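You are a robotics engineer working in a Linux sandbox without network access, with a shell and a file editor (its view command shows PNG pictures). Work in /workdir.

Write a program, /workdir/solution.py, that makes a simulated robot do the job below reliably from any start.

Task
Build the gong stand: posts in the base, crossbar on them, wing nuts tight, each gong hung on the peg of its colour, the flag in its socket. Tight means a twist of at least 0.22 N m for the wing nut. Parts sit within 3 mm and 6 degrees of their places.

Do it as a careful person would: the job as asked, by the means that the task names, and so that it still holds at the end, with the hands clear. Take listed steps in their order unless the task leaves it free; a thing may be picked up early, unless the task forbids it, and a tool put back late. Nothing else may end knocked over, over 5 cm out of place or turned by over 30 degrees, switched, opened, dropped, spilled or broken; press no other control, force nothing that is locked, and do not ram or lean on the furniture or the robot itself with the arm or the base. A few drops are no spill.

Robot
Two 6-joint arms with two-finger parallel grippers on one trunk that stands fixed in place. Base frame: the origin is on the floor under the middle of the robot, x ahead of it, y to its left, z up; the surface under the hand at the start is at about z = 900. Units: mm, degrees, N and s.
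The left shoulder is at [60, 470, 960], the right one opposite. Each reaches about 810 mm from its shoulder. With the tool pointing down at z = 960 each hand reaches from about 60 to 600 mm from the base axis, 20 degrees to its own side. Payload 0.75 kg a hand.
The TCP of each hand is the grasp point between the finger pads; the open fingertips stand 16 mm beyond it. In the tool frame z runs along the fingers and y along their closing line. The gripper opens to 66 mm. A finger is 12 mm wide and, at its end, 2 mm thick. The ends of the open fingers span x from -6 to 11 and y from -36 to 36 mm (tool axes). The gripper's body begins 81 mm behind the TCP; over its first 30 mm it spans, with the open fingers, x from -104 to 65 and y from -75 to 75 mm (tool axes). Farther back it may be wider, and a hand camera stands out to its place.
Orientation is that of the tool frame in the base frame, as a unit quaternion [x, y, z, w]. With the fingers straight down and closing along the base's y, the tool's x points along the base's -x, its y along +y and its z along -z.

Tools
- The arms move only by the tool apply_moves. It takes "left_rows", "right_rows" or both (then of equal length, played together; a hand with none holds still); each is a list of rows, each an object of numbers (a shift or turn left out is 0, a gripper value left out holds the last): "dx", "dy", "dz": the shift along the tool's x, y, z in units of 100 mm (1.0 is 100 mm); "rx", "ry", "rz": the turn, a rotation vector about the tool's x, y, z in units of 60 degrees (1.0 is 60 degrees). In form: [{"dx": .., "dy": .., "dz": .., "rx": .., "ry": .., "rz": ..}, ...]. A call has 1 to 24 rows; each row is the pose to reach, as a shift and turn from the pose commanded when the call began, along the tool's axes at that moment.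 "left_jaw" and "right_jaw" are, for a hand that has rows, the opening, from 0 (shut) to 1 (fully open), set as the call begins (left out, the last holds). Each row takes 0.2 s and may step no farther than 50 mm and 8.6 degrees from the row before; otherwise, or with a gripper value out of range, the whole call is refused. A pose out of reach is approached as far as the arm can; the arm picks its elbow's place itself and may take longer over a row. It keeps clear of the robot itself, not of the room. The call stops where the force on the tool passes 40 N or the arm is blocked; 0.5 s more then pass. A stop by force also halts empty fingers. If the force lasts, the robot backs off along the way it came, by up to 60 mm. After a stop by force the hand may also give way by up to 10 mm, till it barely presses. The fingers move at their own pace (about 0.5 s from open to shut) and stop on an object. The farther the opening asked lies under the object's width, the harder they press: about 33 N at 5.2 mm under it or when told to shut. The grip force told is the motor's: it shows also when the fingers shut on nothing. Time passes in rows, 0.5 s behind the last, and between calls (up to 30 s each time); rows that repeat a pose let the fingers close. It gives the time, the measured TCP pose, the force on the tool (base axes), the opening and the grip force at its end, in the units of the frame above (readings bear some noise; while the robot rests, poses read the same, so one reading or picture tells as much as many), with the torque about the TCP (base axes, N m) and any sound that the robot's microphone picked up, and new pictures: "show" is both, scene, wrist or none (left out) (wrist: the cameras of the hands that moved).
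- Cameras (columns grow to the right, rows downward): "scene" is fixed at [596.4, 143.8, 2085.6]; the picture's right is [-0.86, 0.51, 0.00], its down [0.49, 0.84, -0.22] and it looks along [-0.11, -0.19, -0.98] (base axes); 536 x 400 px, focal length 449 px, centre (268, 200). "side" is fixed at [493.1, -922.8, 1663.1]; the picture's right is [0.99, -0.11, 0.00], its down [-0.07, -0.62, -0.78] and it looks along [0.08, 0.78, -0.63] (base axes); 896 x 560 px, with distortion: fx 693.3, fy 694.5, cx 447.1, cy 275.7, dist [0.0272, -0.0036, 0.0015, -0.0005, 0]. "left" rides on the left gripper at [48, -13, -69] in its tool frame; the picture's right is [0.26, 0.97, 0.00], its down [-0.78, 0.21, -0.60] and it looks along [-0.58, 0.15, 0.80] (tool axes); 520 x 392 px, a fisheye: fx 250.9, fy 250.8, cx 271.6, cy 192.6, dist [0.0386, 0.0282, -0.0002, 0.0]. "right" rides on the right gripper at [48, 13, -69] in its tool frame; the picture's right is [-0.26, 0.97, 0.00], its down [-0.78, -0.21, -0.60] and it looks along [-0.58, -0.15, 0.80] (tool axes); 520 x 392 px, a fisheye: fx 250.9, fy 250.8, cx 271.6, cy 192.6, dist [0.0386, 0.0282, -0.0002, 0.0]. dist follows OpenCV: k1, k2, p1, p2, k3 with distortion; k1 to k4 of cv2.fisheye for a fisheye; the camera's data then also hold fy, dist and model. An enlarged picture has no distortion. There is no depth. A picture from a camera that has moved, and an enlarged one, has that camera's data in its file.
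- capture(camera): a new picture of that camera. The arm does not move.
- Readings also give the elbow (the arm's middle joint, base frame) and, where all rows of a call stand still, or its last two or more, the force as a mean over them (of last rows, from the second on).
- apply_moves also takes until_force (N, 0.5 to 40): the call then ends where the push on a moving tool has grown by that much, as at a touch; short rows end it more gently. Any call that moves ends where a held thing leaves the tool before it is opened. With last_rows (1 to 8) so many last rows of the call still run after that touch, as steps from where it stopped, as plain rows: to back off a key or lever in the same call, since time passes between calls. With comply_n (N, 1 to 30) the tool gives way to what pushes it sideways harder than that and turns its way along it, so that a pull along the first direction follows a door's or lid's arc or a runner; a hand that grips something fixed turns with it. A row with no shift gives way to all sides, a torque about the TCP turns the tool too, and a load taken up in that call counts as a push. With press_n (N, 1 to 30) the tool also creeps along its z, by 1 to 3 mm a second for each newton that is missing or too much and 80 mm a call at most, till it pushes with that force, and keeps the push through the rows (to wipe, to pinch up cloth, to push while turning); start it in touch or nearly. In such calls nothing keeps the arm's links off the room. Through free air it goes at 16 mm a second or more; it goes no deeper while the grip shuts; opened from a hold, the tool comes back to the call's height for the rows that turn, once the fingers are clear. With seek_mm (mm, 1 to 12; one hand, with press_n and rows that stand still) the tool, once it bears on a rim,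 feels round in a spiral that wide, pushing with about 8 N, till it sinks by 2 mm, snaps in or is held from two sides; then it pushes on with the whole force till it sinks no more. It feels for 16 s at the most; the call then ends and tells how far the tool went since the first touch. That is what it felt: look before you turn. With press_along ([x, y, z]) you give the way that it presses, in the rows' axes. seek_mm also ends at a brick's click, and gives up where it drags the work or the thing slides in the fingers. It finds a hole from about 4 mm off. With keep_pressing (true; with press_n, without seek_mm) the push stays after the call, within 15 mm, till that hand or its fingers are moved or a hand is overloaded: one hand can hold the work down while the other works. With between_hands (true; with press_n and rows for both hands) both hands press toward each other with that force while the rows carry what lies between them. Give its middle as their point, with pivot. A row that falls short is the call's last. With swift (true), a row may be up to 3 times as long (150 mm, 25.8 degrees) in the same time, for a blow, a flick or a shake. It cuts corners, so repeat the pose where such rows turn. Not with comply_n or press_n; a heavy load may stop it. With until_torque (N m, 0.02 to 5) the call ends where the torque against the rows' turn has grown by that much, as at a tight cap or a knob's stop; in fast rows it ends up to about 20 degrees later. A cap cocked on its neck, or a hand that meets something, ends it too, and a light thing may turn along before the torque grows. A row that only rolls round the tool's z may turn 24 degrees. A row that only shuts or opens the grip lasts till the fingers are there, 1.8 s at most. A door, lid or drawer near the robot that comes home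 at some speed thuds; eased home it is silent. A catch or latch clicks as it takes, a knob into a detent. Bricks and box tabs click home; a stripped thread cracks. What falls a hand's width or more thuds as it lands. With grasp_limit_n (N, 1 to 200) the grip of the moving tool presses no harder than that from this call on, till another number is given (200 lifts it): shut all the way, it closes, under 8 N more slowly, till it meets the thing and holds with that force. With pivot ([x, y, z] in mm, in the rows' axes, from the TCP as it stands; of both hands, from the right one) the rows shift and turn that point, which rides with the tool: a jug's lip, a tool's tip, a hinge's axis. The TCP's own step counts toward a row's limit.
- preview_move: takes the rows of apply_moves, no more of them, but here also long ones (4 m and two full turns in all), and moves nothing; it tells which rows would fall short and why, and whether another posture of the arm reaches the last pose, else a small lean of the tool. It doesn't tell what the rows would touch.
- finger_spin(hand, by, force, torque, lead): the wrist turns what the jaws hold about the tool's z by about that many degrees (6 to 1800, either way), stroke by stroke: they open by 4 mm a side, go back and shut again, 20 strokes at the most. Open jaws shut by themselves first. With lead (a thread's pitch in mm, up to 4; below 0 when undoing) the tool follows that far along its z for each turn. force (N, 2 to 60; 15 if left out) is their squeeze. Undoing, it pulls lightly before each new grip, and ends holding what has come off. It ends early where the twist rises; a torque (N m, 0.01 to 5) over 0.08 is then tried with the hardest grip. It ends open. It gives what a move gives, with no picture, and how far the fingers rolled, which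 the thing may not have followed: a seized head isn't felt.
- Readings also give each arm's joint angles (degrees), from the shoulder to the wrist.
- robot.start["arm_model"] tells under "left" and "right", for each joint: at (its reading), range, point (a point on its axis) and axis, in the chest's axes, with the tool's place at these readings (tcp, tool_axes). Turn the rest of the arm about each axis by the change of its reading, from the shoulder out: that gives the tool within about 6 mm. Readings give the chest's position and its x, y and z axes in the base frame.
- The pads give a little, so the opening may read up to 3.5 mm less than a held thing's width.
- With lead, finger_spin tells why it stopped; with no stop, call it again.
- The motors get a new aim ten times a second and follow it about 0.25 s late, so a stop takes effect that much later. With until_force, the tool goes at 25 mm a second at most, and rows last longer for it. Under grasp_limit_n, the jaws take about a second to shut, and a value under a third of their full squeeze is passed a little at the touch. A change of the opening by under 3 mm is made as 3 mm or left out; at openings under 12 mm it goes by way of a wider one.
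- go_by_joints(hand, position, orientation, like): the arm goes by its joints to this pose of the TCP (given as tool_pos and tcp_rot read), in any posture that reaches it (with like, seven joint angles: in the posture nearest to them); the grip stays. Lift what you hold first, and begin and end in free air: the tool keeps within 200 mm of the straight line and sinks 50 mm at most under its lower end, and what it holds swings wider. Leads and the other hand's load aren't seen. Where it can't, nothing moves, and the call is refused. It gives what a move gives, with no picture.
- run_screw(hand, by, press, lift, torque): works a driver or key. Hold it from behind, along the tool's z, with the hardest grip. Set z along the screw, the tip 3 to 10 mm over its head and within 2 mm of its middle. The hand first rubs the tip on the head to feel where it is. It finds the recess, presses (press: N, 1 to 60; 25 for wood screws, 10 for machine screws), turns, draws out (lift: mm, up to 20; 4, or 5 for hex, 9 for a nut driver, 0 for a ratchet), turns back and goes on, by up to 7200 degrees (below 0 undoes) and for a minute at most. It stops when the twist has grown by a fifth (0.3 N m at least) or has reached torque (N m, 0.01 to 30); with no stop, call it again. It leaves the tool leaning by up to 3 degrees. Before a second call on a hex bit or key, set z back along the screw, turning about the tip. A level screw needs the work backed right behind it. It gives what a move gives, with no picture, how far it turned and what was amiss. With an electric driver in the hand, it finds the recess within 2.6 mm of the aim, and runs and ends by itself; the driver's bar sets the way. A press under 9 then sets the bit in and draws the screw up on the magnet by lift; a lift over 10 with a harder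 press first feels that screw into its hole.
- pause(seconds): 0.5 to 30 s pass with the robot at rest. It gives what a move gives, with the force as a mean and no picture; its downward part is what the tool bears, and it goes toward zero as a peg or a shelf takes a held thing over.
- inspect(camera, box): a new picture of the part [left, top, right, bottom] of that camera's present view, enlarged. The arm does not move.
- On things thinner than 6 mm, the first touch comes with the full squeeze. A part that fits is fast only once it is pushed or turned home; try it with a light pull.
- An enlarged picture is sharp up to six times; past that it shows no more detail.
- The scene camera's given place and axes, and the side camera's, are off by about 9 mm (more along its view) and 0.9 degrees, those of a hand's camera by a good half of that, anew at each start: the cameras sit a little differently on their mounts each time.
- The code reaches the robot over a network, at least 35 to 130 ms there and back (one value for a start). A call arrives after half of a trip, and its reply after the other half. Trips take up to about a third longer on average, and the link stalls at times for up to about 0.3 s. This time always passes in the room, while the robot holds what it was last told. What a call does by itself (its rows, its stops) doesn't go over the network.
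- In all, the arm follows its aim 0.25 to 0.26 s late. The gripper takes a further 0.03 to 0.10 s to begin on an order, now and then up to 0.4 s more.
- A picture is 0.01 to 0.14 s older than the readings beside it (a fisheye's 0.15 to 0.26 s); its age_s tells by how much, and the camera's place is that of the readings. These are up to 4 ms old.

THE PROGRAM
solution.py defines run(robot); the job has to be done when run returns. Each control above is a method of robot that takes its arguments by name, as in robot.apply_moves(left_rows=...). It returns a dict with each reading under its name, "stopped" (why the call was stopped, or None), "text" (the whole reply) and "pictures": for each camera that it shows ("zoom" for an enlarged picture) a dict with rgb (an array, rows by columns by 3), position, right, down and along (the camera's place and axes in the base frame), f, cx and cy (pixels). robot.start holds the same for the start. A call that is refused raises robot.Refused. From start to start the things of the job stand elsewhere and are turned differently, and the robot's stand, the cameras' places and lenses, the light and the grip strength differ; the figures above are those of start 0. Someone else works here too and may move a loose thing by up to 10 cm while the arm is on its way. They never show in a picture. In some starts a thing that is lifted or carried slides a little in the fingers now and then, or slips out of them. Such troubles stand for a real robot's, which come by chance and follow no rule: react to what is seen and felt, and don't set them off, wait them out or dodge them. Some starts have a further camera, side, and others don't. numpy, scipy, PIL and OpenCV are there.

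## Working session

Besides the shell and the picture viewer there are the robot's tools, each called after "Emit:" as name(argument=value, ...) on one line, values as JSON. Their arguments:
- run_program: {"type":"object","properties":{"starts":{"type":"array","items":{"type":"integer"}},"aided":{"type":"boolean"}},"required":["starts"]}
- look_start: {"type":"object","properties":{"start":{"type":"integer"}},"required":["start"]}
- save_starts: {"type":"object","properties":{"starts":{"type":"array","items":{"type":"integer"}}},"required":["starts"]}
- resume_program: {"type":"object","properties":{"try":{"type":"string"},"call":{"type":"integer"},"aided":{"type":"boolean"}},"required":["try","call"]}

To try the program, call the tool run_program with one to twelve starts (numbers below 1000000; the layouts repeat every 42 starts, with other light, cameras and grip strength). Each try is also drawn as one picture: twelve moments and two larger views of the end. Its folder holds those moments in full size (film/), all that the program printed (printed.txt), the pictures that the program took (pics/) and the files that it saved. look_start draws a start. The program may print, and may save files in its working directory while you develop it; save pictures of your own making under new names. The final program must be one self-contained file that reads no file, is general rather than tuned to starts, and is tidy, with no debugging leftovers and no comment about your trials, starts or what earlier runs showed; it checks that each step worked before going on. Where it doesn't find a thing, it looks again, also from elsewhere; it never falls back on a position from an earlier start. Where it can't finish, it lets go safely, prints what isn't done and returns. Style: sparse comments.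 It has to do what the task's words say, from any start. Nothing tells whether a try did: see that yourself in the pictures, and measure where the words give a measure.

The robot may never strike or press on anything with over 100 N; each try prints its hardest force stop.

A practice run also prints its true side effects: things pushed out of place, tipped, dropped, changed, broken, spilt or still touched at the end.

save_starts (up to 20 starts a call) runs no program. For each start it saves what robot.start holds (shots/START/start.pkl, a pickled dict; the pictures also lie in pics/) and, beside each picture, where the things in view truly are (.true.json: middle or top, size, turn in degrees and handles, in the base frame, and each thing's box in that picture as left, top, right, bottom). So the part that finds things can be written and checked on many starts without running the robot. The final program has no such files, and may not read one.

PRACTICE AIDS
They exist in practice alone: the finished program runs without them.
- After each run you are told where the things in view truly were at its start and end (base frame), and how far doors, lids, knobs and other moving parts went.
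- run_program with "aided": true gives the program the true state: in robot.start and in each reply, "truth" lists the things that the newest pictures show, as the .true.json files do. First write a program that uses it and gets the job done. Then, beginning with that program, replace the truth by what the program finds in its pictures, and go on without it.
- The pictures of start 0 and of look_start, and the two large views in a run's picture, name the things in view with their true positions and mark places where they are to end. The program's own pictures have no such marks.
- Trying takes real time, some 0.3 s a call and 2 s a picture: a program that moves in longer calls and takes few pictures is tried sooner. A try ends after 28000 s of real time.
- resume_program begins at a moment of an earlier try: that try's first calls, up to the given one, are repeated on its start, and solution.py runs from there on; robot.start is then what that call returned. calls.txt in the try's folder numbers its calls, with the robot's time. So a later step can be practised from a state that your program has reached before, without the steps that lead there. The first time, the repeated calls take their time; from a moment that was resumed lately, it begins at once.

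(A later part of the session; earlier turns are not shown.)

```bash
cd /workdir/src; cat s40_arm.py s45_kinds.py s50_scene.py
```

```text
# ---------------------------------------------------------------- moving an arm

DOWN = np.diag([-1.0, 1, -1])
OPEN = 66


def eased(count):
    t = np.arange(1, count + 1) / count
    return t * t * (3 - 2 * t)


def joint_path(a, b, count):
    """A straight way in the joints, save that the wrist stops rolling while it passes through its straight."""
    t = np.r_[0, eased(count)]
    rolled = t
    if a[4] * b[4] < 0:
        rolled = np.r_[0, np.cumsum(np.diff(t) * (np.abs(a[4] + (t[1:] + t[:-1]) / 2 * (b[4] - a[4])) > 10) + 1e-9)]
        rolled /= rolled[-1]
    return (a + np.c_[t, t, t, rolled, t, rolled] * (b - a))[1:]


class Arm:
    def __init__(self, world, name):
        start, beliefs = world.robot.start, world.beliefs
        self.world, self.name, self.side = world, name, 1 if name == "left" else -1
        self.chain = Chain(start["arm_model"][name])
        chest = pose(start["chest position"], Rotation.from_matrix(np.transpose(start["chest axes"])).as_matrix())
        self.stand = chest @ pose(self.chain.shoulder)
        self.foot = Frame(beliefs, self.stand, (6, 6, 3, .6, .6, .6))
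        self.joints = Joints(beliefs, self.chain, self.foot)
        self.tool = Frame(beliefs, np.eye(4), 6 * [.1], self.joints)
        mount = inv(tool_reading(start, name)) @ View(start["pictures"][name]).told
        self.camera = Frame(beliefs, mount, (5, 5, 6, .4, .4, .4), self.tool)
        self.take_readings(start)
        self.aim, self.way, self.bias = self.q, np.zeros(6), np.zeros(6)
        self.held = self.grip = None

    @property
    def q(self):
        return self.joints.read

    @property
    def W(self):
        return self.tool.W

    def take_readings(self, reply):
        chain, name = self.chain, self.name
        angles = np.array(reply[name + "_joint angles"])[chain.USED] * chain.sign + chain.zero
        q = chain.nearest(inv(self.stand) @ tool_reading(reply, name), angles)
        change = np.abs(q - self.q).sum()
        keep = np.exp(-change / 150)
        self.tool.T = twist(keep * untwist(self.tool.T, 0 * Z), 0 * Z)
        self.tool.fade(keep)
        self.joints.read = q
        self.joints.nudge(0)
        self.tool.loosen(np.sqrt(1.003 + .04 * min(change, 3) - keep ** 2) * np.array([.4, .4, .4, .15, .15, .15]))
        self.width = reply[name + "_width"]
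        self.wrench = np.r_[reply[name + "_wrist_force"], reply[name + "_wrist_torque"]]

    def solve(self, W):
        """Joint readings in both wrist postures for true tool poses, and how well the arm is placed there."""
        both, spare = self.chain.solve(inv(self.foot.W) @ W @ inv(self.tool.T))
        both = both - self.joints.offset
        room = np.minimum(both - self.chain.low, self.chain.high - both).min(-1)
        return both, np.minimum.reduce(np.broadcast_arrays(
            room - 4, np.abs(both[..., 4]) - 14, spare[..., None] - 7, self.fold_gap(both)))

    def nearest(self, W, like):
        offset = self.joints.offset
        return self.chain.nearest(inv(self.foot.W) @ W @ inv(self.tool.T), like + offset) - offset

    def fold_gap(self, q):
        """The gap between the hand's outer parts and its own forearm."""
        back = -(turns(2, -q[..., 5]) @ turns(1, -q[..., 4]))[..., 2]
        parts = np.array([(-85, 0, 85), (0, 62, 110), (0, -62, 110)])
        along = np.maximum(back @ parts.T, 0)
        return (np.sqrt((parts ** 2).sum(1) - along ** 2) - (62, 50, 50)).min(-1)

    def poses(self, q):
        """True poses of the tool and of the forearm."""
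        elbow, _, axes, T = self.chain.links(q + self.joints.offset)
        forearm = T.copy()
        forearm[..., :3, :3], forearm[..., :3, 3] = axes, elbow
        return self.foot.W @ T @ self.tool.T, self.foot.W @ forearm

    def boxes(self, q=None, width=None):
        tool, forearm = self.poses(self.q if q is None else q)
        return placed_boxes(hand_boxes(self.width if width is None else width), tool) + placed_boxes(FOREARM, forearm)

    def gaps(self, q, boxes, width, load=None):
        tool, forearm = self.poses(q)
        gaps = np.minimum(hand_cloud(round(width)).gaps(tool, boxes), FOREARM_CLOUD.gaps(forearm, boxes))
        return gaps if load is None else np.minimum(gaps, load[0].gaps(tool @ load[1], boxes))

    def lag(self, q, way):
        """How far the aim has to lie from the joints, against their sag and friction."""
        (axes, points), (_, wrist, _, T) = self.chain.axes(q), self.chain.links(q)
        near, far = ((np.cross(p - points, -Z) * axes).sum(1) / 1000 for p in (wrist, T[:3, 3]))
        sag = near * (0, 1.7, 1.5, 0, 0, 0) + far * (0, .5, .7, 1, .5, 0)
        return way * (.2, .08 + .55 * abs(sag[1]), .3, .1, .1, .15) - sag + self.bias

    def send(self, aims, jaw=None, **how):
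        """Plays rows to these joint aims; tells why it stopped, if it did."""
        if jaw is not None:
            how[self.name + "_jaw"] = float(np.clip(jaw / OPEN, 0, 1))
        todo = list(aims)
        while todo:
            rows, origin, last = [], inv(self.chain.tool(self.aim)), np.eye(4)
            while todo and len(rows) < 24:
                T = origin @ self.chain.tool(todo[0])
                step = inv(last) @ T
                if norm(step[:3, 3]) > 48 or norm(rotvec(step[:3, :3])) > 8.3:
                    todo.insert(0, (self.aim + todo[0]) / 2)
                    continue
                values = np.r_[T[:3, 3] / 100, rotvec(T[:3, :3]) / 60]
                rows.append(dict(zip(("dx", "dy", "dz", "rx", "ry", "rz"), values.tolist())))
                self.aim, last = todo.pop(0), T
            reply = self.world.act("apply_moves", **{self.name + "_rows": rows}, **how)
            if reply["stopped"]:
                self.aim = self.q + self.lag(self.q, self.way)
                return reply["stopped"]
        return None

    def play(self, path, touching=False, **how):
        """Follows joint readings, one a row. In free air it learns from what it misses by."""
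        aims, last = [], self.q
        for q in path:
            self.way, last = np.clip(self.way + (q - last) / .15, -1, 1), q
            aims.append(q + self.lag(q, self.way))
        stopped = self.send(aims, **how)
        miss = path[-1] - self.q
        if not touching and not stopped and np.abs(miss).max() < 2.5:
            self.bias = np.clip(self.bias + .5 * miss, -1.2, 1.2)
        return stopped

    def path_through(self, poses, like=None):
        path = [self.q if like is None else like]
        for W in poses:
            path.append(self.nearest(W, path[-1]))
        path = np.array(path)
        if ((path[1:] < self.chain.low + 1).any() or (path[1:] > self.chain.high - 1).any()
                or path[1:, 2].min() < 9 or np.abs(np.diff(path, axis=0)).max() > 30):
            raise Trouble("the way is out of the %s arm's reach" % self.name)
        return path[1:]

    def line(self, W, step=12.0, start=None, **how):
        start = self.W if start is None else start
        d = untwist(W @ inv(start), start[:3, 3])
        count = int(max(norm(d[:3]) / step, 2.5 * norm(d[3:]) / step)) + 2
        return self.play(self.path_through([between(start, W, t) for t in eased(count)]), **how)

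    def settle(self, W, within=.6, point=(0, 0, 0), loose=None, tries=8):
        """Corrects till a point of the tool is where the pose puts it; along the loose way less is asked."""
        for _ in range(tries):
            miss = at(W, point) - at(self.W, point)
            if loose is not None:
                miss -= .7 * loose * (miss @ loose)
            if norm(miss) < within and norm(rotvec(W[:3, :3] @ self.W[:3, :3].T)) < .8:
                return True
            self.line(W)
        return False

    def set_jaw(self, opening, **how):
        self.send([self.aim] * 4, opening, **how)

    def route(self, goal):
        """Joint postures to pass through, found by trying by-ways."""
        boxes = self.world.boxes(self)
        load = self.held and (self.held.kind.cloud, inv(self.W) @ self.held.W)
        ends = self.gaps(np.array([self.q, goal]), boxes, self.width, load)

        def free(a, b):
            if a[4] * b[4] < 0 and np.abs(b - a)[[3, 5]].max() > 6 * (abs(a[4] - b[4]) - 20):
                return False
            path = joint_path(a, b, int(np.abs(b - a) @ (1, 1, .8, .4, .4, .3) / 1.4) + 3)
            tips = self.poses(path)[0][:, :3, 3]
            need = np.minimum.reduce([np.full(len(path), 12.0)] + [
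                gap - 1.5 + .12 * np.abs(path - end) @ (6, 6, 5, 2, 2, 1) for gap, end in zip(ends, (self.q, goal))])
            return bool(tips[:, 0].min() > min(170, self.W[0, 3] - 5) and self.fold_gap(path).min() > -4
                        and (self.gaps(path, boxes, self.width, load) > need).all())

        if free(self.q, goal):
            return [goal]
        trees = [[self.q]], [[goal]]
        for attempt in range(400):
            via = self.q + RNG.choice([0, .5, 1, RNG.random()]) * (goal - self.q)
            via += min(.3 + attempt / 30, 3) * (RNG.normal(size=6) * (10, 7, 9, 12, 12, 12) - (0, 10, 4, 0, 0, 0))
            via = np.clip(via, np.maximum(self.chain.low + 5, (-120, -60, 20, -180, -180, -180)), self.chain.high - 5)
            if abs(via[4]) < 15 or self.gaps(via, boxes, self.width, load)[0] < 12:
                continue
            found = []
            for tree in trees:
                ways = sorted(tree[1:], key=lambda way: norm(way[-1] - via))[:2]
                found.append(next((way + [via] for way in tree[:1] + ways if free(way[-1], via)), None))
                tree += [found[-1]] if found[-1] else []
            if all(found):
                return found[0][1:] + found[1][-2::-1]
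        raise Trouble("no free way for the %s arm" % self.name)

    def travel(self, goal):
        path = [self.q]
        for via in self.route(goal):
            size = np.abs(via - path[-1])
            pace = 5 if self.held else 7
            path += list(joint_path(path[-1], via, int(max(size[:3].sum() * 1.3, size[3:].sum() * .9) / pace) + 3))
        stopped = self.play(path[1:])
        if stopped or np.abs(self.q - goal).max() > 5:
            raise Trouble("the %s arm was held up: %s" % (self.name, stopped or (self.q - goal).round()))

    def go_by_joints(self, q):
        aim = q + self.lag(q, 0)
        T = self.stand @ self.chain.tool(aim)
        self.world.act("go_by_joints", hand=self.name, position=T[:3, 3].tolist(),
                       orientation=Rotation.from_matrix(T[:3, :3]).as_quat().tolist(),
                       like=np.insert((aim - self.chain.zero) * self.chain.sign, 2, 0).tolist())
        self.aim = aim
# ---------------------------------------------------------------- kinds of things and their grips

Grip = collections.namedtuple("Grip", "T width cost")


def grips_about(point, closing, ahead, width, leans, cost=0.0, depth=11.0):
    """Tool poses that pinch a point, from the way ahead leaned about the closing line."""
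    grips = []
    for lean, flip in itertools.product(leans, (1, -1)):
        R = frame(rot(closing, lean) @ ahead, flip * closing)
        grips.append(Grip(pose(point - R @ (4.5, 0, depth), R), width, cost))
    return grips


class Kind:
    def __init__(self, shape, boxes, grips=()):
        self.shape, self.boxes = shape, boxes
        self.points = skin(boxes, 6 if max(half.max() for _, half in boxes) < 80 else 10)
        self.cloud = Cloud(self.points, 0)
        self.centre = (self.points.min(0) + self.points.max(0)) / 2
        self.grips = [g for g in grips if hand_cloud(round(g.width + 5)).gaps(g.T, boxes)[0] > 0]


def post_kind():
    grips = []
    for closing in (X, Y):
        for z, cost in ((45, 4), (65, 0), (85, 1), (102, 3)):
            grips += grips_about(z * Z, closing, -Z, 16, range(-135, 136, 15), cost, 9)
    return Kind(post_shape(), [box((-8, 8), (-8, 8), (0, 112)), box((-3, 3), (-3, 3), (112, 138))], grips)


def bar_kind():
    boxes, grips = [box((-150, 150), (-9, 9), (0, 14)), box((-8, 8), (-8, 8), (14, 27.5))], []
    for x in PEG_X.values():
        boxes += [box((x - 6.5, x + 6.5), (-20, -9), (.5, 13.5)), box((x - 4, x + 4), (-35, -20), (3, 11))]
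    for x in (8, -33.5, 47):
        grips += grips_about(np.array([x, 0, 7.5]), Y, -Z, 18, range(-40, 41, 10), abs(x) / 8, 12.5)
    for x in (-33.5, 19, 47):
        for ahead in (Y, -Y):
            grips += grips_about(np.array([x, 0, 7]), Z, ahead, 14, range(-45, 46, 15), abs(x) / 8, 10)
    return Kind(bar_shape(), boxes, grips)


def nut_kind():
    boxes = [box((-8.5, 8.5), (-8.5, 8.5), (0, 12)), box((-17.5, 17.5), (-2, 2), (6, 22.5))]
    return Kind(nut_shape(), boxes, grips_about(18 * Z, X, -Z, 35, range(-120, 121, 15), 0, 10))


def gong_kind(colour):
    w = GONG_WIDTH[colour]
    top = w + 33
    boxes = [box((-w / 2, w / 2), (-2, 2), (0, w)), box((-10, 10), (-2, 2), (w, top))]
    grips = (grips_about((top - 9) * Z, X, -Z, 20, range(-90, 91, 15), 0)
             + grips_about(w / 2 * Z, X, -Z, w, [*range(-135, -59, 15), *range(60, 136, 15)], 1))
    return Kind(gong_shape(colour), boxes, grips)


def flag_kind():
    boxes = [box((-6, 6), (-6, 6), (0, 44)), box((-2, 2), (-2, 2), (44, 75)), box((2, 20), (-1, 1), (50, 75)),
             box((20, 36), (-1, 1), (56, 68))]
    grips = []
    for turn in range(0, 180, 15):
        grips += grips_about(32 * Z, rot(Z, turn) @ X, -Z, 12, range(-105, 106, 15))
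    return Kind(flag_shape(), boxes, grips)


def base_kind():
    boxes = [box((-150, 150), (-40, 40), (0, 8))] + [box((x - 14, x + 14), (-14, 14), (8, 34)) for x in (-SPAN, SPAN)]
    return Kind(base_shape(), boxes)


def holder_kind(sx, sy, sz):
    return Kind(holder_shape(sx, sy, sz), [box((-sx / 2, sx / 2), (-sy / 2, sy / 2), (0, sz))])


class Thing(Frame):
    def __init__(self, beliefs, name, kind):
        super().__init__(beliefs, np.eye(4), 6 * [0])
        self.name, self.kind, self.found = name, kind, False

    @property
    def centre(self):
        return at(self.W, self.kind.centre)

    @property
    def boxes(self):
        return placed_boxes(self.kind.boxes, self.W)
# ---------------------------------------------------------------- the robot's room and its cameras

def solid_shape(boxes):
    s = Shape()
    for T, half in boxes:
        s.solid(at(T, box_points(*zip(-half, half))))
    return s


HAND_SHAPE, FOREARM_SHAPE = solid_shape(HAND), solid_shape(FOREARM)
OWN_HAND_SHAPE = solid_shape(HAND[:4])


class World:
    def __init__(self, robot):
        self.robot, self.beliefs = robot, Beliefs()
        self.left, self.right = self.arms = Arm(self, "left"), Arm(self, "right")
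        self.whole = {name: View(picture) for name, picture in robot.start["pictures"].items()}
        self.cameras = {"scene": Frame(self.beliefs, self.whole["scene"].told, (7, 7, 12, .6, .6, .6)),
                        "left": self.left.camera, "right": self.right.camera}
        self.table, self.clutter, self.things = 900.0, [], []
        post, nut = post_kind(), nut_kind()
        self.base, self.bar, self.flag = (self.add(*row) for row in (
            ("base", base_kind()), ("crossbar", bar_kind()), ("flag", flag_kind())))
        self.gong_holder = self.add("gong holder", holder_kind(180, 130, 16))
        self.post_holder = self.add("post holder", holder_kind(150, 45, 24))
        self.posts, self.nuts = [self.add("post", post) for _ in "ab"], [self.add("wing nut", nut) for _ in "ab"]
        self.gongs = {colour: self.add(colour + " gong", gong_kind(colour)) for colour in COLOURS}

    def add(self, name, kind):
        self.things.append(Thing(self.beliefs, name, kind))
        return self.things[-1]

    def other(self, arm):
        return self.right if arm is self.left else self.left

    def act(self, control, **arguments):
        try:
            reply = getattr(self.robot, control)(**arguments)
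        except self.robot.Refused as why:
            raise Trouble("%s was refused: %s" % (control, why))
        for arm in self.arms:
            arm.take_readings(reply)
        return reply

    def fixed_boxes(self, without=()):
        """The table, the arms' feet, the clutter and all things that are in no hand."""
        boxes = [box((-500, 1500), (-1500, 1500), (self.table - 500, self.table))] + self.clutter
        boxes += [box((-90, 90), (-90, 90), (-100, 50), arm.stand) for arm in self.arms]
        for thing in self.things:
            if thing.found and thing not in without and not any(thing is arm.held for arm in self.arms):
                boxes += thing.boxes
        return boxes

    def boxes(self, arm, without=()):
        other = self.other(arm)
        boxes = self.fixed_boxes(without) + other.boxes()
        return boxes + other.held.boxes if other.held and other.held not in (arm.held, *without) else boxes

    def screens(self, camera, without=None):
        """All that may hide something from a camera."""
        placed = [(thing.kind.shape, thing.W) for thing in self.things if thing.found and thing is not without]
        for arm in self.arms:
            tool, forearm = arm.poses(arm.q)
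            if without is not arm.tool:
                placed += fingers_at(tool, arm.width)
            placed += [(OWN_HAND_SHAPE, tool)] if camera == arm.name else [(HAND_SHAPE, tool), (FOREARM_SHAPE, forearm)]
        return placed

    def blank(self, camera):
        """The camera's whole view as it stands now, to project with."""
        view = copy.copy(self.whole[camera])
        view.T = self.cameras[camera].W
        return view

    def picture(self, camera, points=None, margin=10.0):
        """A new picture, enlarged round the points; None where they are out of sight."""
        view = self.blank(camera)
        if points is None:
            return View(self.robot.capture(camera=camera)["pictures"][camera], view.T)
        uv = view.pixels(points)
        seen = view.inside(uv) & ((points - view.T[:3, 3]) @ view.T[:3, 2] > 20)
        if not seen.any():
            return None
        size = np.array([view.width, view.height])
        shape = np.ones(2) if view.dist is not None else size / size[0]
        half = (np.ptp(uv[seen], axis=0) / 2 + margin * view.scale(points[seen].mean(0))) / shape
        if view.dist is not None and half.max() > 150:
            return self.picture(camera)
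        half = np.clip(half.max(), size[0] / 12, (size / shape).min() / 2 - 1) * shape
        middle = np.clip((uv[seen].min(0) + uv[seen].max(0)) / 2, half, size - half - 1)
        reply = self.robot.inspect(camera=camera, box=np.r_[middle - half, middle + half].round(1).tolist())
        return View(reply["pictures"]["zoom"], view.T)

    def observe(self, view, camera, thing, placed=None, slack=(1.0, 1.0), least=.55):
        """Fits a thing in a picture and learns from it: True, False where it isn't there, None if out of sight."""
        eye = self.cameras[camera]
        view.T, others = eye.W, self.screens(camera, thing)
        placed = placed or [(thing.kind.shape, thing.W)]
        line = Outline(view, placed, others, 0 * Z)
        if line.weight.sum() < 14:
            return None
        pivot = line.points.mean(0)
        extra = np.repeat(slack, 3)
        fit = Fit(view, placed, 1.5 * self.beliefs.spread(thing, eye, pivot) + np.diag(extra ** 2), pivot, others)
        self.note(view, camera, thing, placed, others, fit)
        if fit.quality < least:
            return False
        rows, values = fit.measurement(view)
        if not self.beliefs.learn(thing, eye, pivot, rows, values, np.eye(len(rows)), 25):
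            thing.loosen(1.5 * extra if isinstance(thing, Thing) else 6 * [.3], pose(pivot))
            return self.beliefs.learn(thing, eye, pivot, rows, values, np.eye(len(rows)), 40)
        return True

    def note(self, *_):
        pass

    def look(self, camera, things, points=None, margin=10.0, **how):
        if points is None:
            points = np.vstack([at(thing.W, thing.kind.points) for thing in things])
        view = self.picture(camera, points, margin)
        return [view and self.observe(view, camera, thing, **how) for thing in things]

    def see_fingers(self, arm, camera):
        view = self.picture(camera, at(arm.W, box_points((0, 10), (-45, 45), (-20, 16))), 5)
        return view and self.observe(view, camera, arm.tool, fingers_at(arm.W, arm.width), (.3, .1))
```

```bash
cd /workdir/src; cat s60_handle.py; cd ../dev; cat h.py e1.py build.py lib.py u.py
```

```text
# ---------------------------------------------------------------- looking, picking and passing

Hold = collections.namedtuple("Hold", "cost arm grip q W")
PLAY = 12


def backed(W, distance):
    return W @ pose((0, 0, -distance))


def joint_cost(a, b):
    return np.abs(a - b) @ (1, 1, 1, .5, .5, .3) / 100


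def park(arm):
    q = np.array([25.0 * arm.side, -14, 96, 0, 95, 0])
    if np.abs(arm.q - q).max() > 4:
        arm.travel(q)


def go(arm, q):
    """Travels there; the other arm makes room if it has to."""
    other = arm.world.other(arm)
    load = arm.held and (arm.held.kind.cloud, inv(arm.W) @ arm.held.W)
    if not other.held and arm.gaps(q, other.boxes(), arm.width, load)[0] < 14:
        park(other)
    try:
        arm.travel(q)
    except Trouble:
        if other.held:
            raise
        park(other)
        arm.travel(q)


def vantage(arm, points, distances, cost_of, count=2500):
    """A posture from which the arm's camera sees the points; cost_of rates ways from them to the camera and joints."""
    world, point = arm.world, points.mean(0)
    ways = unit(RNG.normal(size=(count, 3)) + unit(arm.stand[:3, 3] + 400 * Z - point))
    sight = unit(np.array([-.2, .06 * arm.side, 1]) + RNG.normal(size=(count, 3)) * .08)
    spin = RNG.normal(size=(count, 3))
    bases = [np.stack([z, unit(np.cross(z, y)), unit(np.cross(z, np.cross(z, y)))], -1)
             for z, y in ((-ways, spin), (sight, Y))]
    W = np.tile(np.eye(4), (count, 1, 1))
    W[:, :3, :3] = bases[0] @ bases[1].swapaxes(1, 2)
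    eyes = point + ways * RNG.uniform(*distances, (count, 1))
    W[:, :3, 3] = eyes - W[:, :3, :3] @ arm.camera.T[:3, 3]
    both, margin = arm.solve(W)
    k, branch = np.nonzero((margin > 3) & (W[:, 0, 3, None] > 190))
    q = both[k, branch]
    cost = cost_of(ways[k], q) + joint_cost(q, arm.q)
    boxes, screens = world.boxes(arm), world.screens(arm.name)
    load = arm.held and (arm.held.kind.cloud, inv(arm.W) @ arm.held.W)
    screens = [(shape, T) for shape, T in screens if norm(T[:3, 3] - arm.W[:3, 3]) > 40]
    order = np.argsort(cost)[:300]
    best, least = None, np.inf
    for i in order[arm.gaps(q[order], boxes, arm.width, load) > 14][:25]:
        hidden = np.any([shape.hides(at(inv(T), eyes[k[i]]), at(inv(T), points), -1) for shape, T in screens], 0)
        if cost[i] + 10 * hidden.mean() < least:
            best, least = q[i], cost[i] + 10 * hidden.mean()
    if best is None:
        raise Trouble("no place for the %s camera" % arm.name)
    return best


def calibrate(arm, marks):
    """Learns how the camera sits and how the joints' zeros are off, from views of things that stand still."""
    world, visited = arm.world, []
    for mark in marks:
        def cost_of(ways, q):
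            fresh = [np.linalg.norm((q - seen) * (1, 1, 1, 1, 1, .4), axis=1) for seen in visited]
            return 30 * np.maximum(.6 - ways[:, 2], 0) - np.min(fresh + [np.full(len(q), 100)], 0) / 20

        go(arm, vantage(arm, mark[None], (200, 300), cost_of))
        visited.append(arm.q)
        if len(visited) <= 2:
            world.see_fingers(arm, arm.name)
        view = world.picture(arm.name)
        for thing in (world.base, world.bar, world.gong_holder, world.post_holder):
            world.observe(view, arm.name, thing)


def holds(arm, thing, W, way, grips, boxes, play):
    """The grips with which an arm can have a thing at a pose, move it along the way, and come or go empty."""
    tools = W @ np.array([grip.T for grip in grips])
    moved = tools.copy()
    moved[:, :3, 3] += way
    both, margin = arm.solve(np.stack([tools, backed(tools, 40), moved], 1))
    margin = np.minimum(margin.min(1), 40 - np.ptp(both, axis=1).max(-1))
    found = []
    for width in {grip.width for grip in grips}:
        i, branch = np.nonzero((margin > 0) & np.array([grip.width == width for grip in grips])[:, None])
        q = both[i, :, branch]
        gap = np.minimum.reduce([arm.gaps(q[:, k], boxes, width + (play if k < 2 else 0)) for k in range(3)]
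                                + [arm.gaps(.7 * q[:, 0] + .3 * q[:, 1], boxes, width + play)])
        cost = 12 / (1 + margin[i, branch] / 4) + 14 / (1 + np.maximum(gap, 0)) + joint_cost(q[:, 0], arm.q) / 2
        found += [Hold(c + grips[k].cost, arm, grips[k], j, W) for c, k, j, g in zip(cost, i, q[:, 0], gap) if g > .5]
    return found


def can_share(kind, a, b):
    """Whether two hands can hold a thing at once, the second coming in and the first going off."""
    if a.T[:3, 2] @ b.T[:3, 2] > .3:
        return False
    return (hand_cloud(round(b.width + PLAY)).gaps([backed(b.T, d) for d in (0, 20, 45)],
                                                   placed_boxes(hand_boxes(a.width), a.T)).min() > 1.5
            and hand_cloud(round(a.width + PLAY)).gaps([backed(a.T, d) for d in (0, 20, 45)],
                                                       placed_boxes(hand_boxes(b.width), b.T)).min() > 1.5)


def meeting(thing, giver, given, taker, taken, boxes, count=600):
    """Joints of both arms for passing a thing low over the table, or None."""
    world = giver.world
    across = unit(given.T[:3, 2] - taken.T[:3, 2])
    R = np.swapaxes(frame(across, RNG.normal(size=3)), 0, 1)
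    R = (Rotation.from_rotvec(RNG.normal(size=(count, 3)) * .45).as_matrix() @ frame(-giver.side * Y, X)
         @ turns(2, RNG.uniform(0, 360, count)) @ R)
    spot = np.c_[world.front + RNG.uniform(0, 170, count), RNG.uniform(-130, 130, count),
                 world.table + RNG.uniform(70, 300, count)]
    W = np.tile(np.eye(4), (count, 1, 1))
    W[:, :3, :3], W[:, :3, 3] = R, spot - R @ thing.kind.centre
    cost, joints = (spot[:, 2] - world.table) / 60 + np.maximum(world.front + 70 - spot[:, 0], 0) / 15, []
    for arm, grip in ((giver, given), (taker, taken)):
        both, margin = arm.solve(np.stack([W @ grip.T, backed(W @ grip.T, 60)], 1))
        margin = np.minimum(margin.min(1), 40 - np.ptp(both, axis=1).max(-1))
        costs = np.where(margin > 2, 12 / (1 + np.abs(margin) / 4) + joint_cost(both[:, 0], arm.q) / 2, np.inf)
        cost = cost + costs.min(1)
        joints.append(both[np.arange(count), :, costs.argmin(1)])
    order = np.argsort(cost)[:min(80, np.isfinite(cost).sum())]
    order = order[thing.kind.cloud.gaps(W[order], boxes) > 14]
    for arm, grip, q in ((giver, given, joints[0]), (taker, taken, joints[1])):
        for k in (0, 1):
            order = order[arm.gaps(q[order, k], boxes, grip.width + PLAY) > 12]
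    return (joints[0][order[0], 0], joints[1][order[0], 0]) if len(order) else None


def plan(world, thing, goals, way, lift, suits=None):
    """Holds that lead from where a thing is to one of the goals: the first, those after each passing, the last."""
    boxes, kind = world.fixed_boxes([thing]), thing.kind
    holder = next((arm for arm in world.arms if arm.held is thing), None)
    if holder:
        grip = Grip(inv(thing.W) @ holder.W, holder.grip.width, 0.0)
        firsts = [Hold(0.0, holder, grip, holder.q, thing.W)]
    else:
        firsts = [h for arm in world.arms if not arm.held for h in holds(arm, thing, thing.W, lift, kind.grips, boxes, PLAY)]
    lasts = []
    for arm, goal in itertools.product(world.arms, goals):
        grips = kind.grips + ([firsts[0].grip] if arm is holder else [])
        lasts += [h._replace(cost=h.cost + (suits(h) if suits else 0)) for h in holds(arm, thing, goal, way, grips, boxes, 6)]
    firsts, lasts = (sorted((h for h in group if h.cost < 100), key=lambda h: h.cost) for group in (firsts, lasts))
    ends = {(h.arm, id(h.grip)): h for h in reversed(lasts)}
    chains = [(a.cost + b.cost - a.grip.cost, a, b) for a in firsts if (b := ends.get((a.arm, id(a.grip))))]
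    starts = {(h.arm, id(h.grip)): h for h in reversed(firsts)}.values()
    chains += [(a.cost + b.cost + 22, a, b) for a in starts for b in ends.values()
               if a.arm is not b.arm and a.grip.T[:3, 2] @ b.grip.T[:3, 2] < .3]
    for _, a, b in sorted(chains, key=lambda chain: chain[0])[:1500]:
        if a.arm is b.arm:
            return [a, b]
        if can_share(kind, a.grip, b.grip) and meeting(thing, a.arm, a.grip, b.arm, b.grip, boxes):
            return [a, b, b]
    for a, b in sorted(itertools.product(firsts[:12], lasts[:12]), key=lambda pair: pair[0].cost + pair[1].cost):
        helper = world.other(a.arm)
        for grip in kind.grips if a.arm is b.arm else ():
            if (can_share(kind, a.grip, grip) and can_share(kind, grip, b.grip)
                    and meeting(thing, a.arm, a.grip, helper, grip, boxes)
                    and meeting(thing, helper, grip, b.arm, b.grip, boxes)):
                return [a, Hold(0.0, helper, grip, None, None), b, b]
    raise Trouble("no grip brings the %s to its place" % thing.name)


def close_on(arm, thing, grip):
    """Comes the last way in, shuts the fingers and checks that the thing is between them."""
    world = arm.world
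    arm.line(backed(thing.W @ grip.T, 22))
    arm.settle(backed(thing.W @ grip.T, 22), 1.5)
    if world.look(arm.name, [thing])[0] is False:
        arm.line(backed(arm.W, 30))
        raise Lost(thing)
    W = thing.W @ grip.T
    arm.line(W, 6)
    arm.settle(W, .9, tries=4)
    arm.set_jaw(0)
    if not -5 < arm.width - grip.width < 2.5:
        arm.set_jaw(grip.width + PLAY)
        arm.line(backed(arm.W, 40))
        raise Lost(thing)
    arm.grip = grip._replace(width=arm.width)


def take_over(arm, thing):
    """From now on the thing rides in this hand, centred between its pads."""
    pinch = arm.W @ pose((4.5, 0, 10))
    thing.attach(arm.tool)
    thing.loosen((.4, 1, .4, 2, 1.5, 2), pinch)
    rest = arm.W @ inv(arm.grip.T)
    arm.world.beliefs.tell(Marker(thing, inv(rest) @ pinch), arm.tool, pinch, (9, .3, 9, 2.5, 30, 2.5))
    arm.held = thing


def pick(hold, thing, lift):
    arm, grip = hold.arm, hold.grip
    arm.set_jaw(grip.width + PLAY)
    go(arm, arm.nearest(backed(thing.W @ grip.T, 40), hold.q))
    if not any(arm.world.look(arm.name, [thing], slack=(2, 3))):
        raise Lost(thing)
    close_on(arm, thing, grip)
    take_over(arm, thing)
    arm.line(shifted(arm.W, lift), 6, touching=True)
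    check_held(arm)


def check_held(arm):
    thing = arm.held
    if arm.width < arm.grip.width - 4:
        let_go(arm, arm.width)
        raise Lost(thing)
    thing.loosen((.5, .1, .5, .5, 1.5, .5), arm.W @ pose((4.5, 0, 10)))
    return arm.world.look(arm.name, [thing])[0]


def let_go(arm, opening):
    thing, arm.held = arm.held, None
    if thing.parent is arm.tool:
        thing.attach(None)
    arm.set_jaw(opening)


def pass_to(taker, grip, thing):
    world = taker.world
    giver = world.other(taker)
    given = giver.grip._replace(T=inv(thing.W) @ giver.W)
    joints = meeting(thing, giver, given, taker, grip, world.fixed_boxes(), 3000)
    if not joints:
        raise Trouble("no room to pass the %s" % thing.name)
    go(giver, joints[0])
    check_held(giver)
    taker.set_jaw(grip.width + PLAY)
    taker.travel(taker.nearest(backed(thing.W @ grip.T, 60), joints[1]))
    world.look(taker.name, [thing], slack=(2, 2))
    close_on(taker, thing, grip)
    take_over(taker, thing)
    let_go(giver, giver.width + PLAY)
    giver.line(backed(giver.W, 55))
    check_held(taker)


def bring(world, thing, goals, way, lift, suits=None):
    """Gets a thing into a hand that can put it in its place; returns that last hold."""
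    steps = plan(world, thing, goals, way, lift, suits)
    if steps[0].arm.held is not thing:
        pick(steps[0], thing, lift)
        steps = plan(world, thing, goals, way, lift, suits)
    for step in steps[1:-1]:
        pass_to(step.arm, step.grip, thing)
    return steps[-1]
# ---- dev harness
import pickle, io, time, sys, glob, traceback
np.set_printoptions(precision=2,suppress=True,linewidth=200)
T0=time.time(); LOGF=[]
def log(*a):
    LOGF.append('[%d %.0fs] '%(NCALL[0],time.time()-T0)+' '.join(str(np.round(x,2)) if isinstance(x,(np.ndarray,float)) else str(x) for x in a))
    open('log.txt','a').write(LOGF[-1]+'\n')
NCALL=[0]; TRUTH={}
class Counting:
    def __init__(s,r): s.r=r; s.start=r.start; s.Refused=r.Refused
    def __getattr__(s,n):
        def f(**k):
            r=getattr(s.r,n)(**k); NCALL[0]+=1
            if r.get('stopped'): log('STOP',n,r['stopped'])
            if 'sound' in r or 'ound' in r.get('text',''): log('SOUND',r.get('sound'),[l for l in r['text'].split('\n') if 'ound' in l])
            if r.get('truth'): TRUTH['last']=r['truth']
            return r
        return f
NPIC=[0]
def _note(self,view,camera,thing,placed,others,fit):
    NPIC[0]+=1; name=getattr(thing,'name','fingers').replace(' ','_')
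    im=view.rgb[:,:,::-1].copy()
    for d,col in((np.zeros(6),(0,0,255)),(fit.d,(0,255,0))):
        for p in fit.outline(view,d).uv[::1 if col[1] else 2]: cv2.circle(im,tuple(int(x*16) for x in p),10,col,-1,cv2.LINE_AA,4)
    cv2.putText(im,'%.2f'%fit.quality,(4,30),0,.5,(0,255,255),1)
    cv2.imwrite('f%04d_%s_%s.jpg'%(NCALL[0],camera,name),im)
    log('  fit',camera,name,'q %.2f sup %d'%(fit.quality,fit.support),fit.d.round(1),'sd',np.sqrt(np.diag(fit.root@fit.root.T)).round(1))
World.note=_note
class _P(pickle.Pickler):
    def persistent_id(s,o):
        if isinstance(o,Counting): return ('robot',)
        if isinstance(o,Kind): return ('kind',s.kinds[id(o)])
        if isinstance(o,type) and globals().get(o.__name__) is o and o.__module__==World.__module__: return ('cls',o.__name__)
    def reducer_override(s,o):
        if type(o).__module__==World.__module__ and not isinstance(o,(type,tuple)) and hasattr(o,'__dict__') and not callable(o):
            return object.__new__,(type(o),),o.__dict__
        if isinstance(o,(Grip,Hold)): return type(o),tuple(o)
        return NotImplemented
def checkpoint(w,tag,extra=None):
    f=open('ck_%s.pkl'%tag,'wb'); p=_P(f); p.kinds={id(t.kind):i for i,t in enumerate(w.things)}
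    for v in w.whole.values(): v.maps={}
    p.dump((w,NCALL[0],extra)); f.close(); log('CHECKPOINT',tag,'call',NCALL[0])
def restore(robot,path):
    class Rb: start=pickle.load(open('/workdir/shots/0/start.pkl','rb'))
    kinds=[t.kind for t in World(Rb).things]
    class U(pickle.Unpickler):
        def persistent_load(s,i): return robot if i[0]=='robot' else kinds[i[1]] if i[0]=='kind' else globals()[i[1]]
    w,NCALL[0],extra=U(open(path,'rb')).load(); return w,extra
GONG_SLOT=dict(white=(0,-38),yellow=(58,38),orange=(-58,38),red=(-58,-38),green=(0,38),blue=(58,-38))
def from_truth(w,T):
    g=lambda n:[t for t in T if t['name']==n]
    def put(th,t,z=900,sg=(2,2,.1,.05,.05,1.5)):
        R=rot(Z,t['yaw']); c=np.array(t['centre'])-R@th.kind.centre; c[2]=z
        th.put(pose(c,R),sg); th.found=True
    put(w.base,g('gong stand base')[0]); put(w.bar,g('crossbar')[0])
    ps=g('square post'); fl=g('wind flag')[0]; ps.sort(key=lambda t:-norm(np.subtract(t['centre'],fl['centre'])))
    put(w.post_holder,ps[1])
    t=g('white gong')[0]; put(w.gong_holder,dict(yaw=t['yaw'],centre=t['centre']+rot(Z,t['yaw'])@(0,38,0)))
    for p,x in zip(w.posts,(-50,0)): p.put(w.post_holder.W@pose((x,0,5)),(.5,.5,.2,.7,.7,1.5),w.post_holder); p.found=True
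    w.flag.put(w.post_holder.W@pose((50,0,4.7)),(.4,.4,.3,2,2,4),w.post_holder); w.flag.found=True
    for c,th in w.gongs.items(): th.put(w.gong_holder.W@pose((*GONG_SLOT[c],5)),(.5,.3,.2,1,.3,.7),w.gong_holder); th.found=True
    for n,t in zip(w.nuts,g('wing nut')):
        W=pose((*t['centre'][:2],908.5),rot(Z,t['yaw'])@rot(X,90))@pose((0,0,-11.5)); n.put(W,(2,.1,2,1,3,6)); n.found=True
    w.front=w.bar.centre[0]-30
def guarded(f):
    def run(robot):
        try: f(Counting(robot))
        except Exception: log(traceback.format_exc()); print(traceback.format_exc()[-900:])
        print('calls',NCALL[0],'real %.0f'%(time.time()-T0))
    return run
def snap(w,tag,points,cam='side',margin=30):
    p=w.robot.start['pictures'].get(cam) if 'pictures' in w.robot.start else None
    v=w.whole[cam]; uv=v.pixels(np.reshape(points,(-1,3))); c=uv.mean(0); h=np.ptp(uv,axis=0).max()/2+margin*v.scale(np.reshape(points,(-1,3))[0])
    b=np.clip([c[0]-h*1.6,c[1]-h,c[0]+h*1.6,c[1]+h],0,[v.width,v.height]*2)
    r=w.robot.inspect(camera=cam,box=b.tolist()); cv2.imwrite('s%04d_%s.jpg'%(NCALL[0],tag),r['pictures']['zoom']['rgb'][:,:,::-1])
@guarded
def run(robot):
    w=World(robot); from_truth(w,robot.start['truth'])
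    w.clutter=[box((w.base.centre[0]+85,1200),(-900,900),(900,1070))]
    for a in w.arms: a.go_by_joints(a.q+[0,-5,0,0,0,0])
    for a in w.arms: park(a)
    for th in (w.base,w.bar,w.gong_holder,w.post_holder,*w.nuts): w.look('scene',[th])
    for a,h in((w.left,w.gong_holder),(w.right,w.post_holder)):
        b=w.base.centre+[-40,0,0]; m=(b+h.centre)/2
        calibrate(a,[m,b,h.centre,m,b,m]); park(a)
        log(a.name,'offset',a.joints.offset,'foot',untwist(a.foot.T@inv(a.stand),a.stand[:3,3]),'bias',a.bias)
    for th in w.things: log(th.name,th.centre,yaw_of(th.W[:3,0]))
    checkpoint(w,'cal')
    nut=w.nuts[1]; post=w.posts[0]
    goals=[post.W@pose((0,0,136),rot(Z,a)) for a in range(0,360,15)]
    h=bring(w,nut,goals,12*Z,30*Z)
    log('width',h.arm.width,'grip',inv(nut.W)@h.arm.W)
    snap(w,'held',nut.centre)
    checkpoint(w,'held',h)
import sys,glob
# usage: build.py [extra files...]  -> solution.py
src=[open(f).read().strip('\n') for f in sorted(glob.glob('/workdir/src/s*.py'))+sys.argv[1:]]
open('/workdir/solution.py','w').write('\n\n\n'.join(src)+'\n')
import glob as _g, os as _os
for _f in sorted(_g.glob('/workdir/src/s*.py')):
    exec(compile(open(_f).read(),_f,'exec'))
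from u import start, truth, loadpic, show, grid, pickle, json, glob
def draw(view,placed,others=(),k=2,col=(0,255,0),im=None,crop=None):
    im=cv2.resize(view.rgb,None,fx=k,fy=k,interpolation=cv2.INTER_CUBIC) if im is None else im
    o=Outline(view,placed,others,np.zeros(3))
    for p,n,s in zip(o.uv,o.normal,o.sign):
        c=(p+.5)*k-.5; t=n[::-1]*(1,-1)*1.5
        cv2.line(im,tuple(int(x*16) for x in c-t),tuple(int(x*16) for x in c+t),col,1,cv2.LINE_AA,4)
        if s and crop=='sign': cv2.line(im,tuple(int(x*16) for x in c),tuple(int(x*16) for x in c+n*s*4),(255,0,0),1,cv2.LINE_AA,4)
    return im
def rays(v,uv):
    d=(np.asarray(uv,float)-v.centre)/v.focal
    if v.dist is None: p=np.concatenate([d,np.ones_like(d[...,:1])],-1)
    else:
        b=np.linalg.norm(d,axis=-1,keepdims=True); t=b.copy()
        for _ in range(12): t=b/(1+sum(k*t**(2*i+2) for i,k in enumerate(v.dist)))
        p=np.concatenate([d/b*np.sin(t),np.cos(t)],-1)
    return unit(p)@v.T[:3,:3].T
def tool_of(d,h): return pose(d[h+'_tool_pos'],Rotation.from_quat(d[h+'_tcp_rot']).as_matrix())
import numpy as np, pickle, json, glob, cv2
from scipy.spatial.transform import Rotation as Rot
np.set_printoptions(precision=2,suppress=True,linewidth=200)
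def start(s): return pickle.load(open(f'/workdir/shots/{s}/start.pkl','rb'))
def truth(s):
    T={}
    for f in sorted(glob.glob(f'/workdir/shots/{s}/pics/*.true.json')):
        for t in json.load(open(f))['things']: T[(t['name'],tuple(t['centre']))]=t
    return list(T.values())
def loadpic(f):
    p=json.load(open(f.replace('.png','.json')))
    for k in('position','right','down','along'): p[k]=np.array(p[k])
    p['rgb']=cv2.imread(f)[:,:,::-1].copy(); return p
def show(name,im): cv2.imwrite('/workdir/pics/'+name,np.ascontiguousarray(im[:,:,::-1]) if im.ndim==3 else im)
def grid(ims,cols):
    h=max(m.shape[0] for m in ims); w=max(m.shape[1] for m in ims)
    W=np.zeros((h*((len(ims)+cols-1)//cols),w*cols,3),np.uint8)
    for i,m in enumerate(ims): W[i//cols*h:i//cols*h+m.shape[0],i%cols*w:i%cols*w+m.shape[1]]=m
    return W
```

View /workdir/start0/pics/000_side.png

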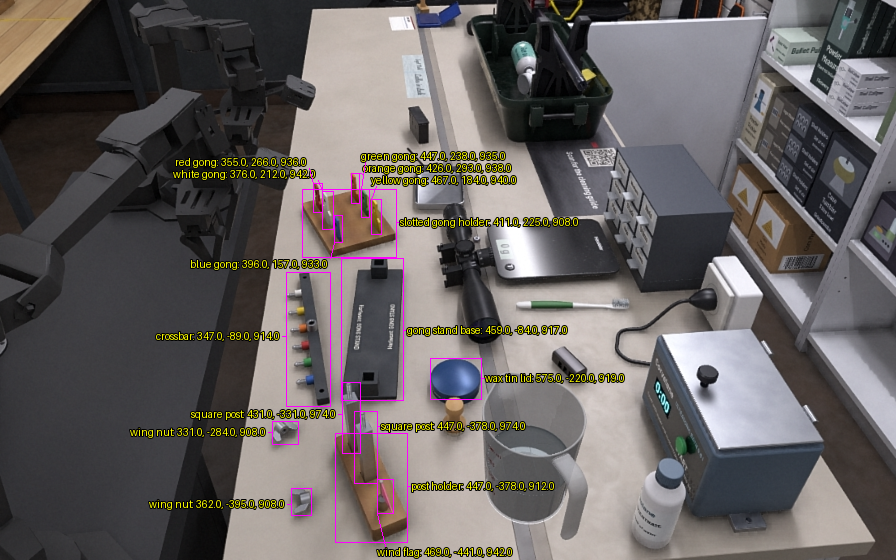

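View /workdir/start0/pics/000_scene.png

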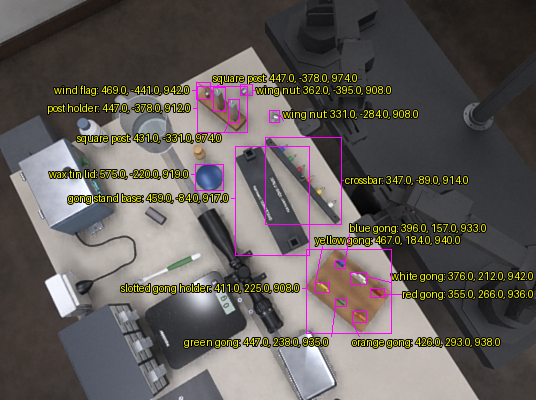

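```bash
cd /workdir; sed -i 's/return way \* (.2, .08 + .55 \* abs(sag\[1\]), .3, .1, .1, .15) - sag + self.bias/return way * np.array([.2, .08 + .55 * abs(sag[1]), .3, .1, .1, .15]) - sag + self.bias/' src/s40_arm.py; cd dev; python3 build.py h.py e1.py; grep -n "return way" ../solution.py
```

```text
896:        return way * np.array([.2, .08 + .55 * abs(sag[1]), .3, .1, .1, .15]) - sag + self.bias
```

Emit:
run_program(starts=[0], aided=true)

```text
start 0: the program ran to its end; ended at 169 s after 69 calls; force stops 0; side effects: gong nut1 is still touched; picture: runs/012_start0/film.png
truly, at the start (base frame, mm): gong stand base middle [459.0, -84.0, 917.0], turned -94.0 degrees; square post middle [431.0, -331.0, 974.0], turned -71.0 degrees; square post middle [447.0, -378.0, 974.0], turned -71.0 degrees; white gong middle [376.0, 212.0, 942.0], turned -69.0 degrees; yellow gong middle [467.0, 184.0, 940.0], turned -69.0 degrees; orange gong middle [426.0, 293.0, 938.0], turned -69.0 degrees; red gong middle [355.0, 266.0, 936.0], turned -69.0 degrees; green gong middle [447.0, 238.0, 935.0], turned -69.0 degrees; blue gong middle [396.0, 157.0, 933.0], turned -69.0 degrees; crossbar middle [347.0, -89.0, 914.0], turned -81.0 degrees; wind flag middle [469.0, -441.0, 942.0], turned -71.0 degrees; wing nut middle [362.0, -395.0, 908.0], turned -79.0 degrees; wing nut middle [331.0, -284.0, 908.0], turned 41.0 degrees; slotted gong holder middle [411.0, 225.0, 908.0], turned -69.0 degrees; post holder middle [447.0, -378.0, 912.0], turned -71.0 degrees; wax tin lid middle [575.0, -220.0, 919.0], turned -90.0 degrees
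truly, at the end (base frame, mm): gong stand base middle [459.0, -84.0, 917.0], turned -94.0 degrees; square post middle [431.0, -331.0, 974.0], turned -71.0 degrees; square post middle [447.0, -378.0, 974.0], turned -71.0 degrees; white gong middle [376.0, 212.0, 942.0], turned -69.0 degrees; yellow gong middle [467.0, 184.0, 940.0], turned -69.0 degrees; orange gong middle [426.0, 293.0, 938.0], turned -69.0 degrees; red gong middle [355.0, 266.0, 936.0], turned -69.0 degrees; green gong middle [447.0, 238.0, 935.0], turned -69.0 degrees; blue gong middle [396.0, 157.0, 933.0], turned -69.0 degrees; crossbar middle [347.0, -89.0, 914.0], turned -81.0 degrees; wind flag middle [469.0, -441.0, 942.0], turned -71.0 degrees; wing nut middle [362.0, -395.0, 908.0], turned -79.0 degrees; wing nut middle [330.0, -285.0, 937.0], turned 40.0 degrees; post holder middle [447.0, -378.0, 912.0], turned -71.0 degrees; felt wax dauber middle [565.0, -295.0, 927.0], turned -90.0 degrees; wax tin lid middle [575.0, -220.0, 919.0], turned -90.0 degrees
calls 69 real 105
```

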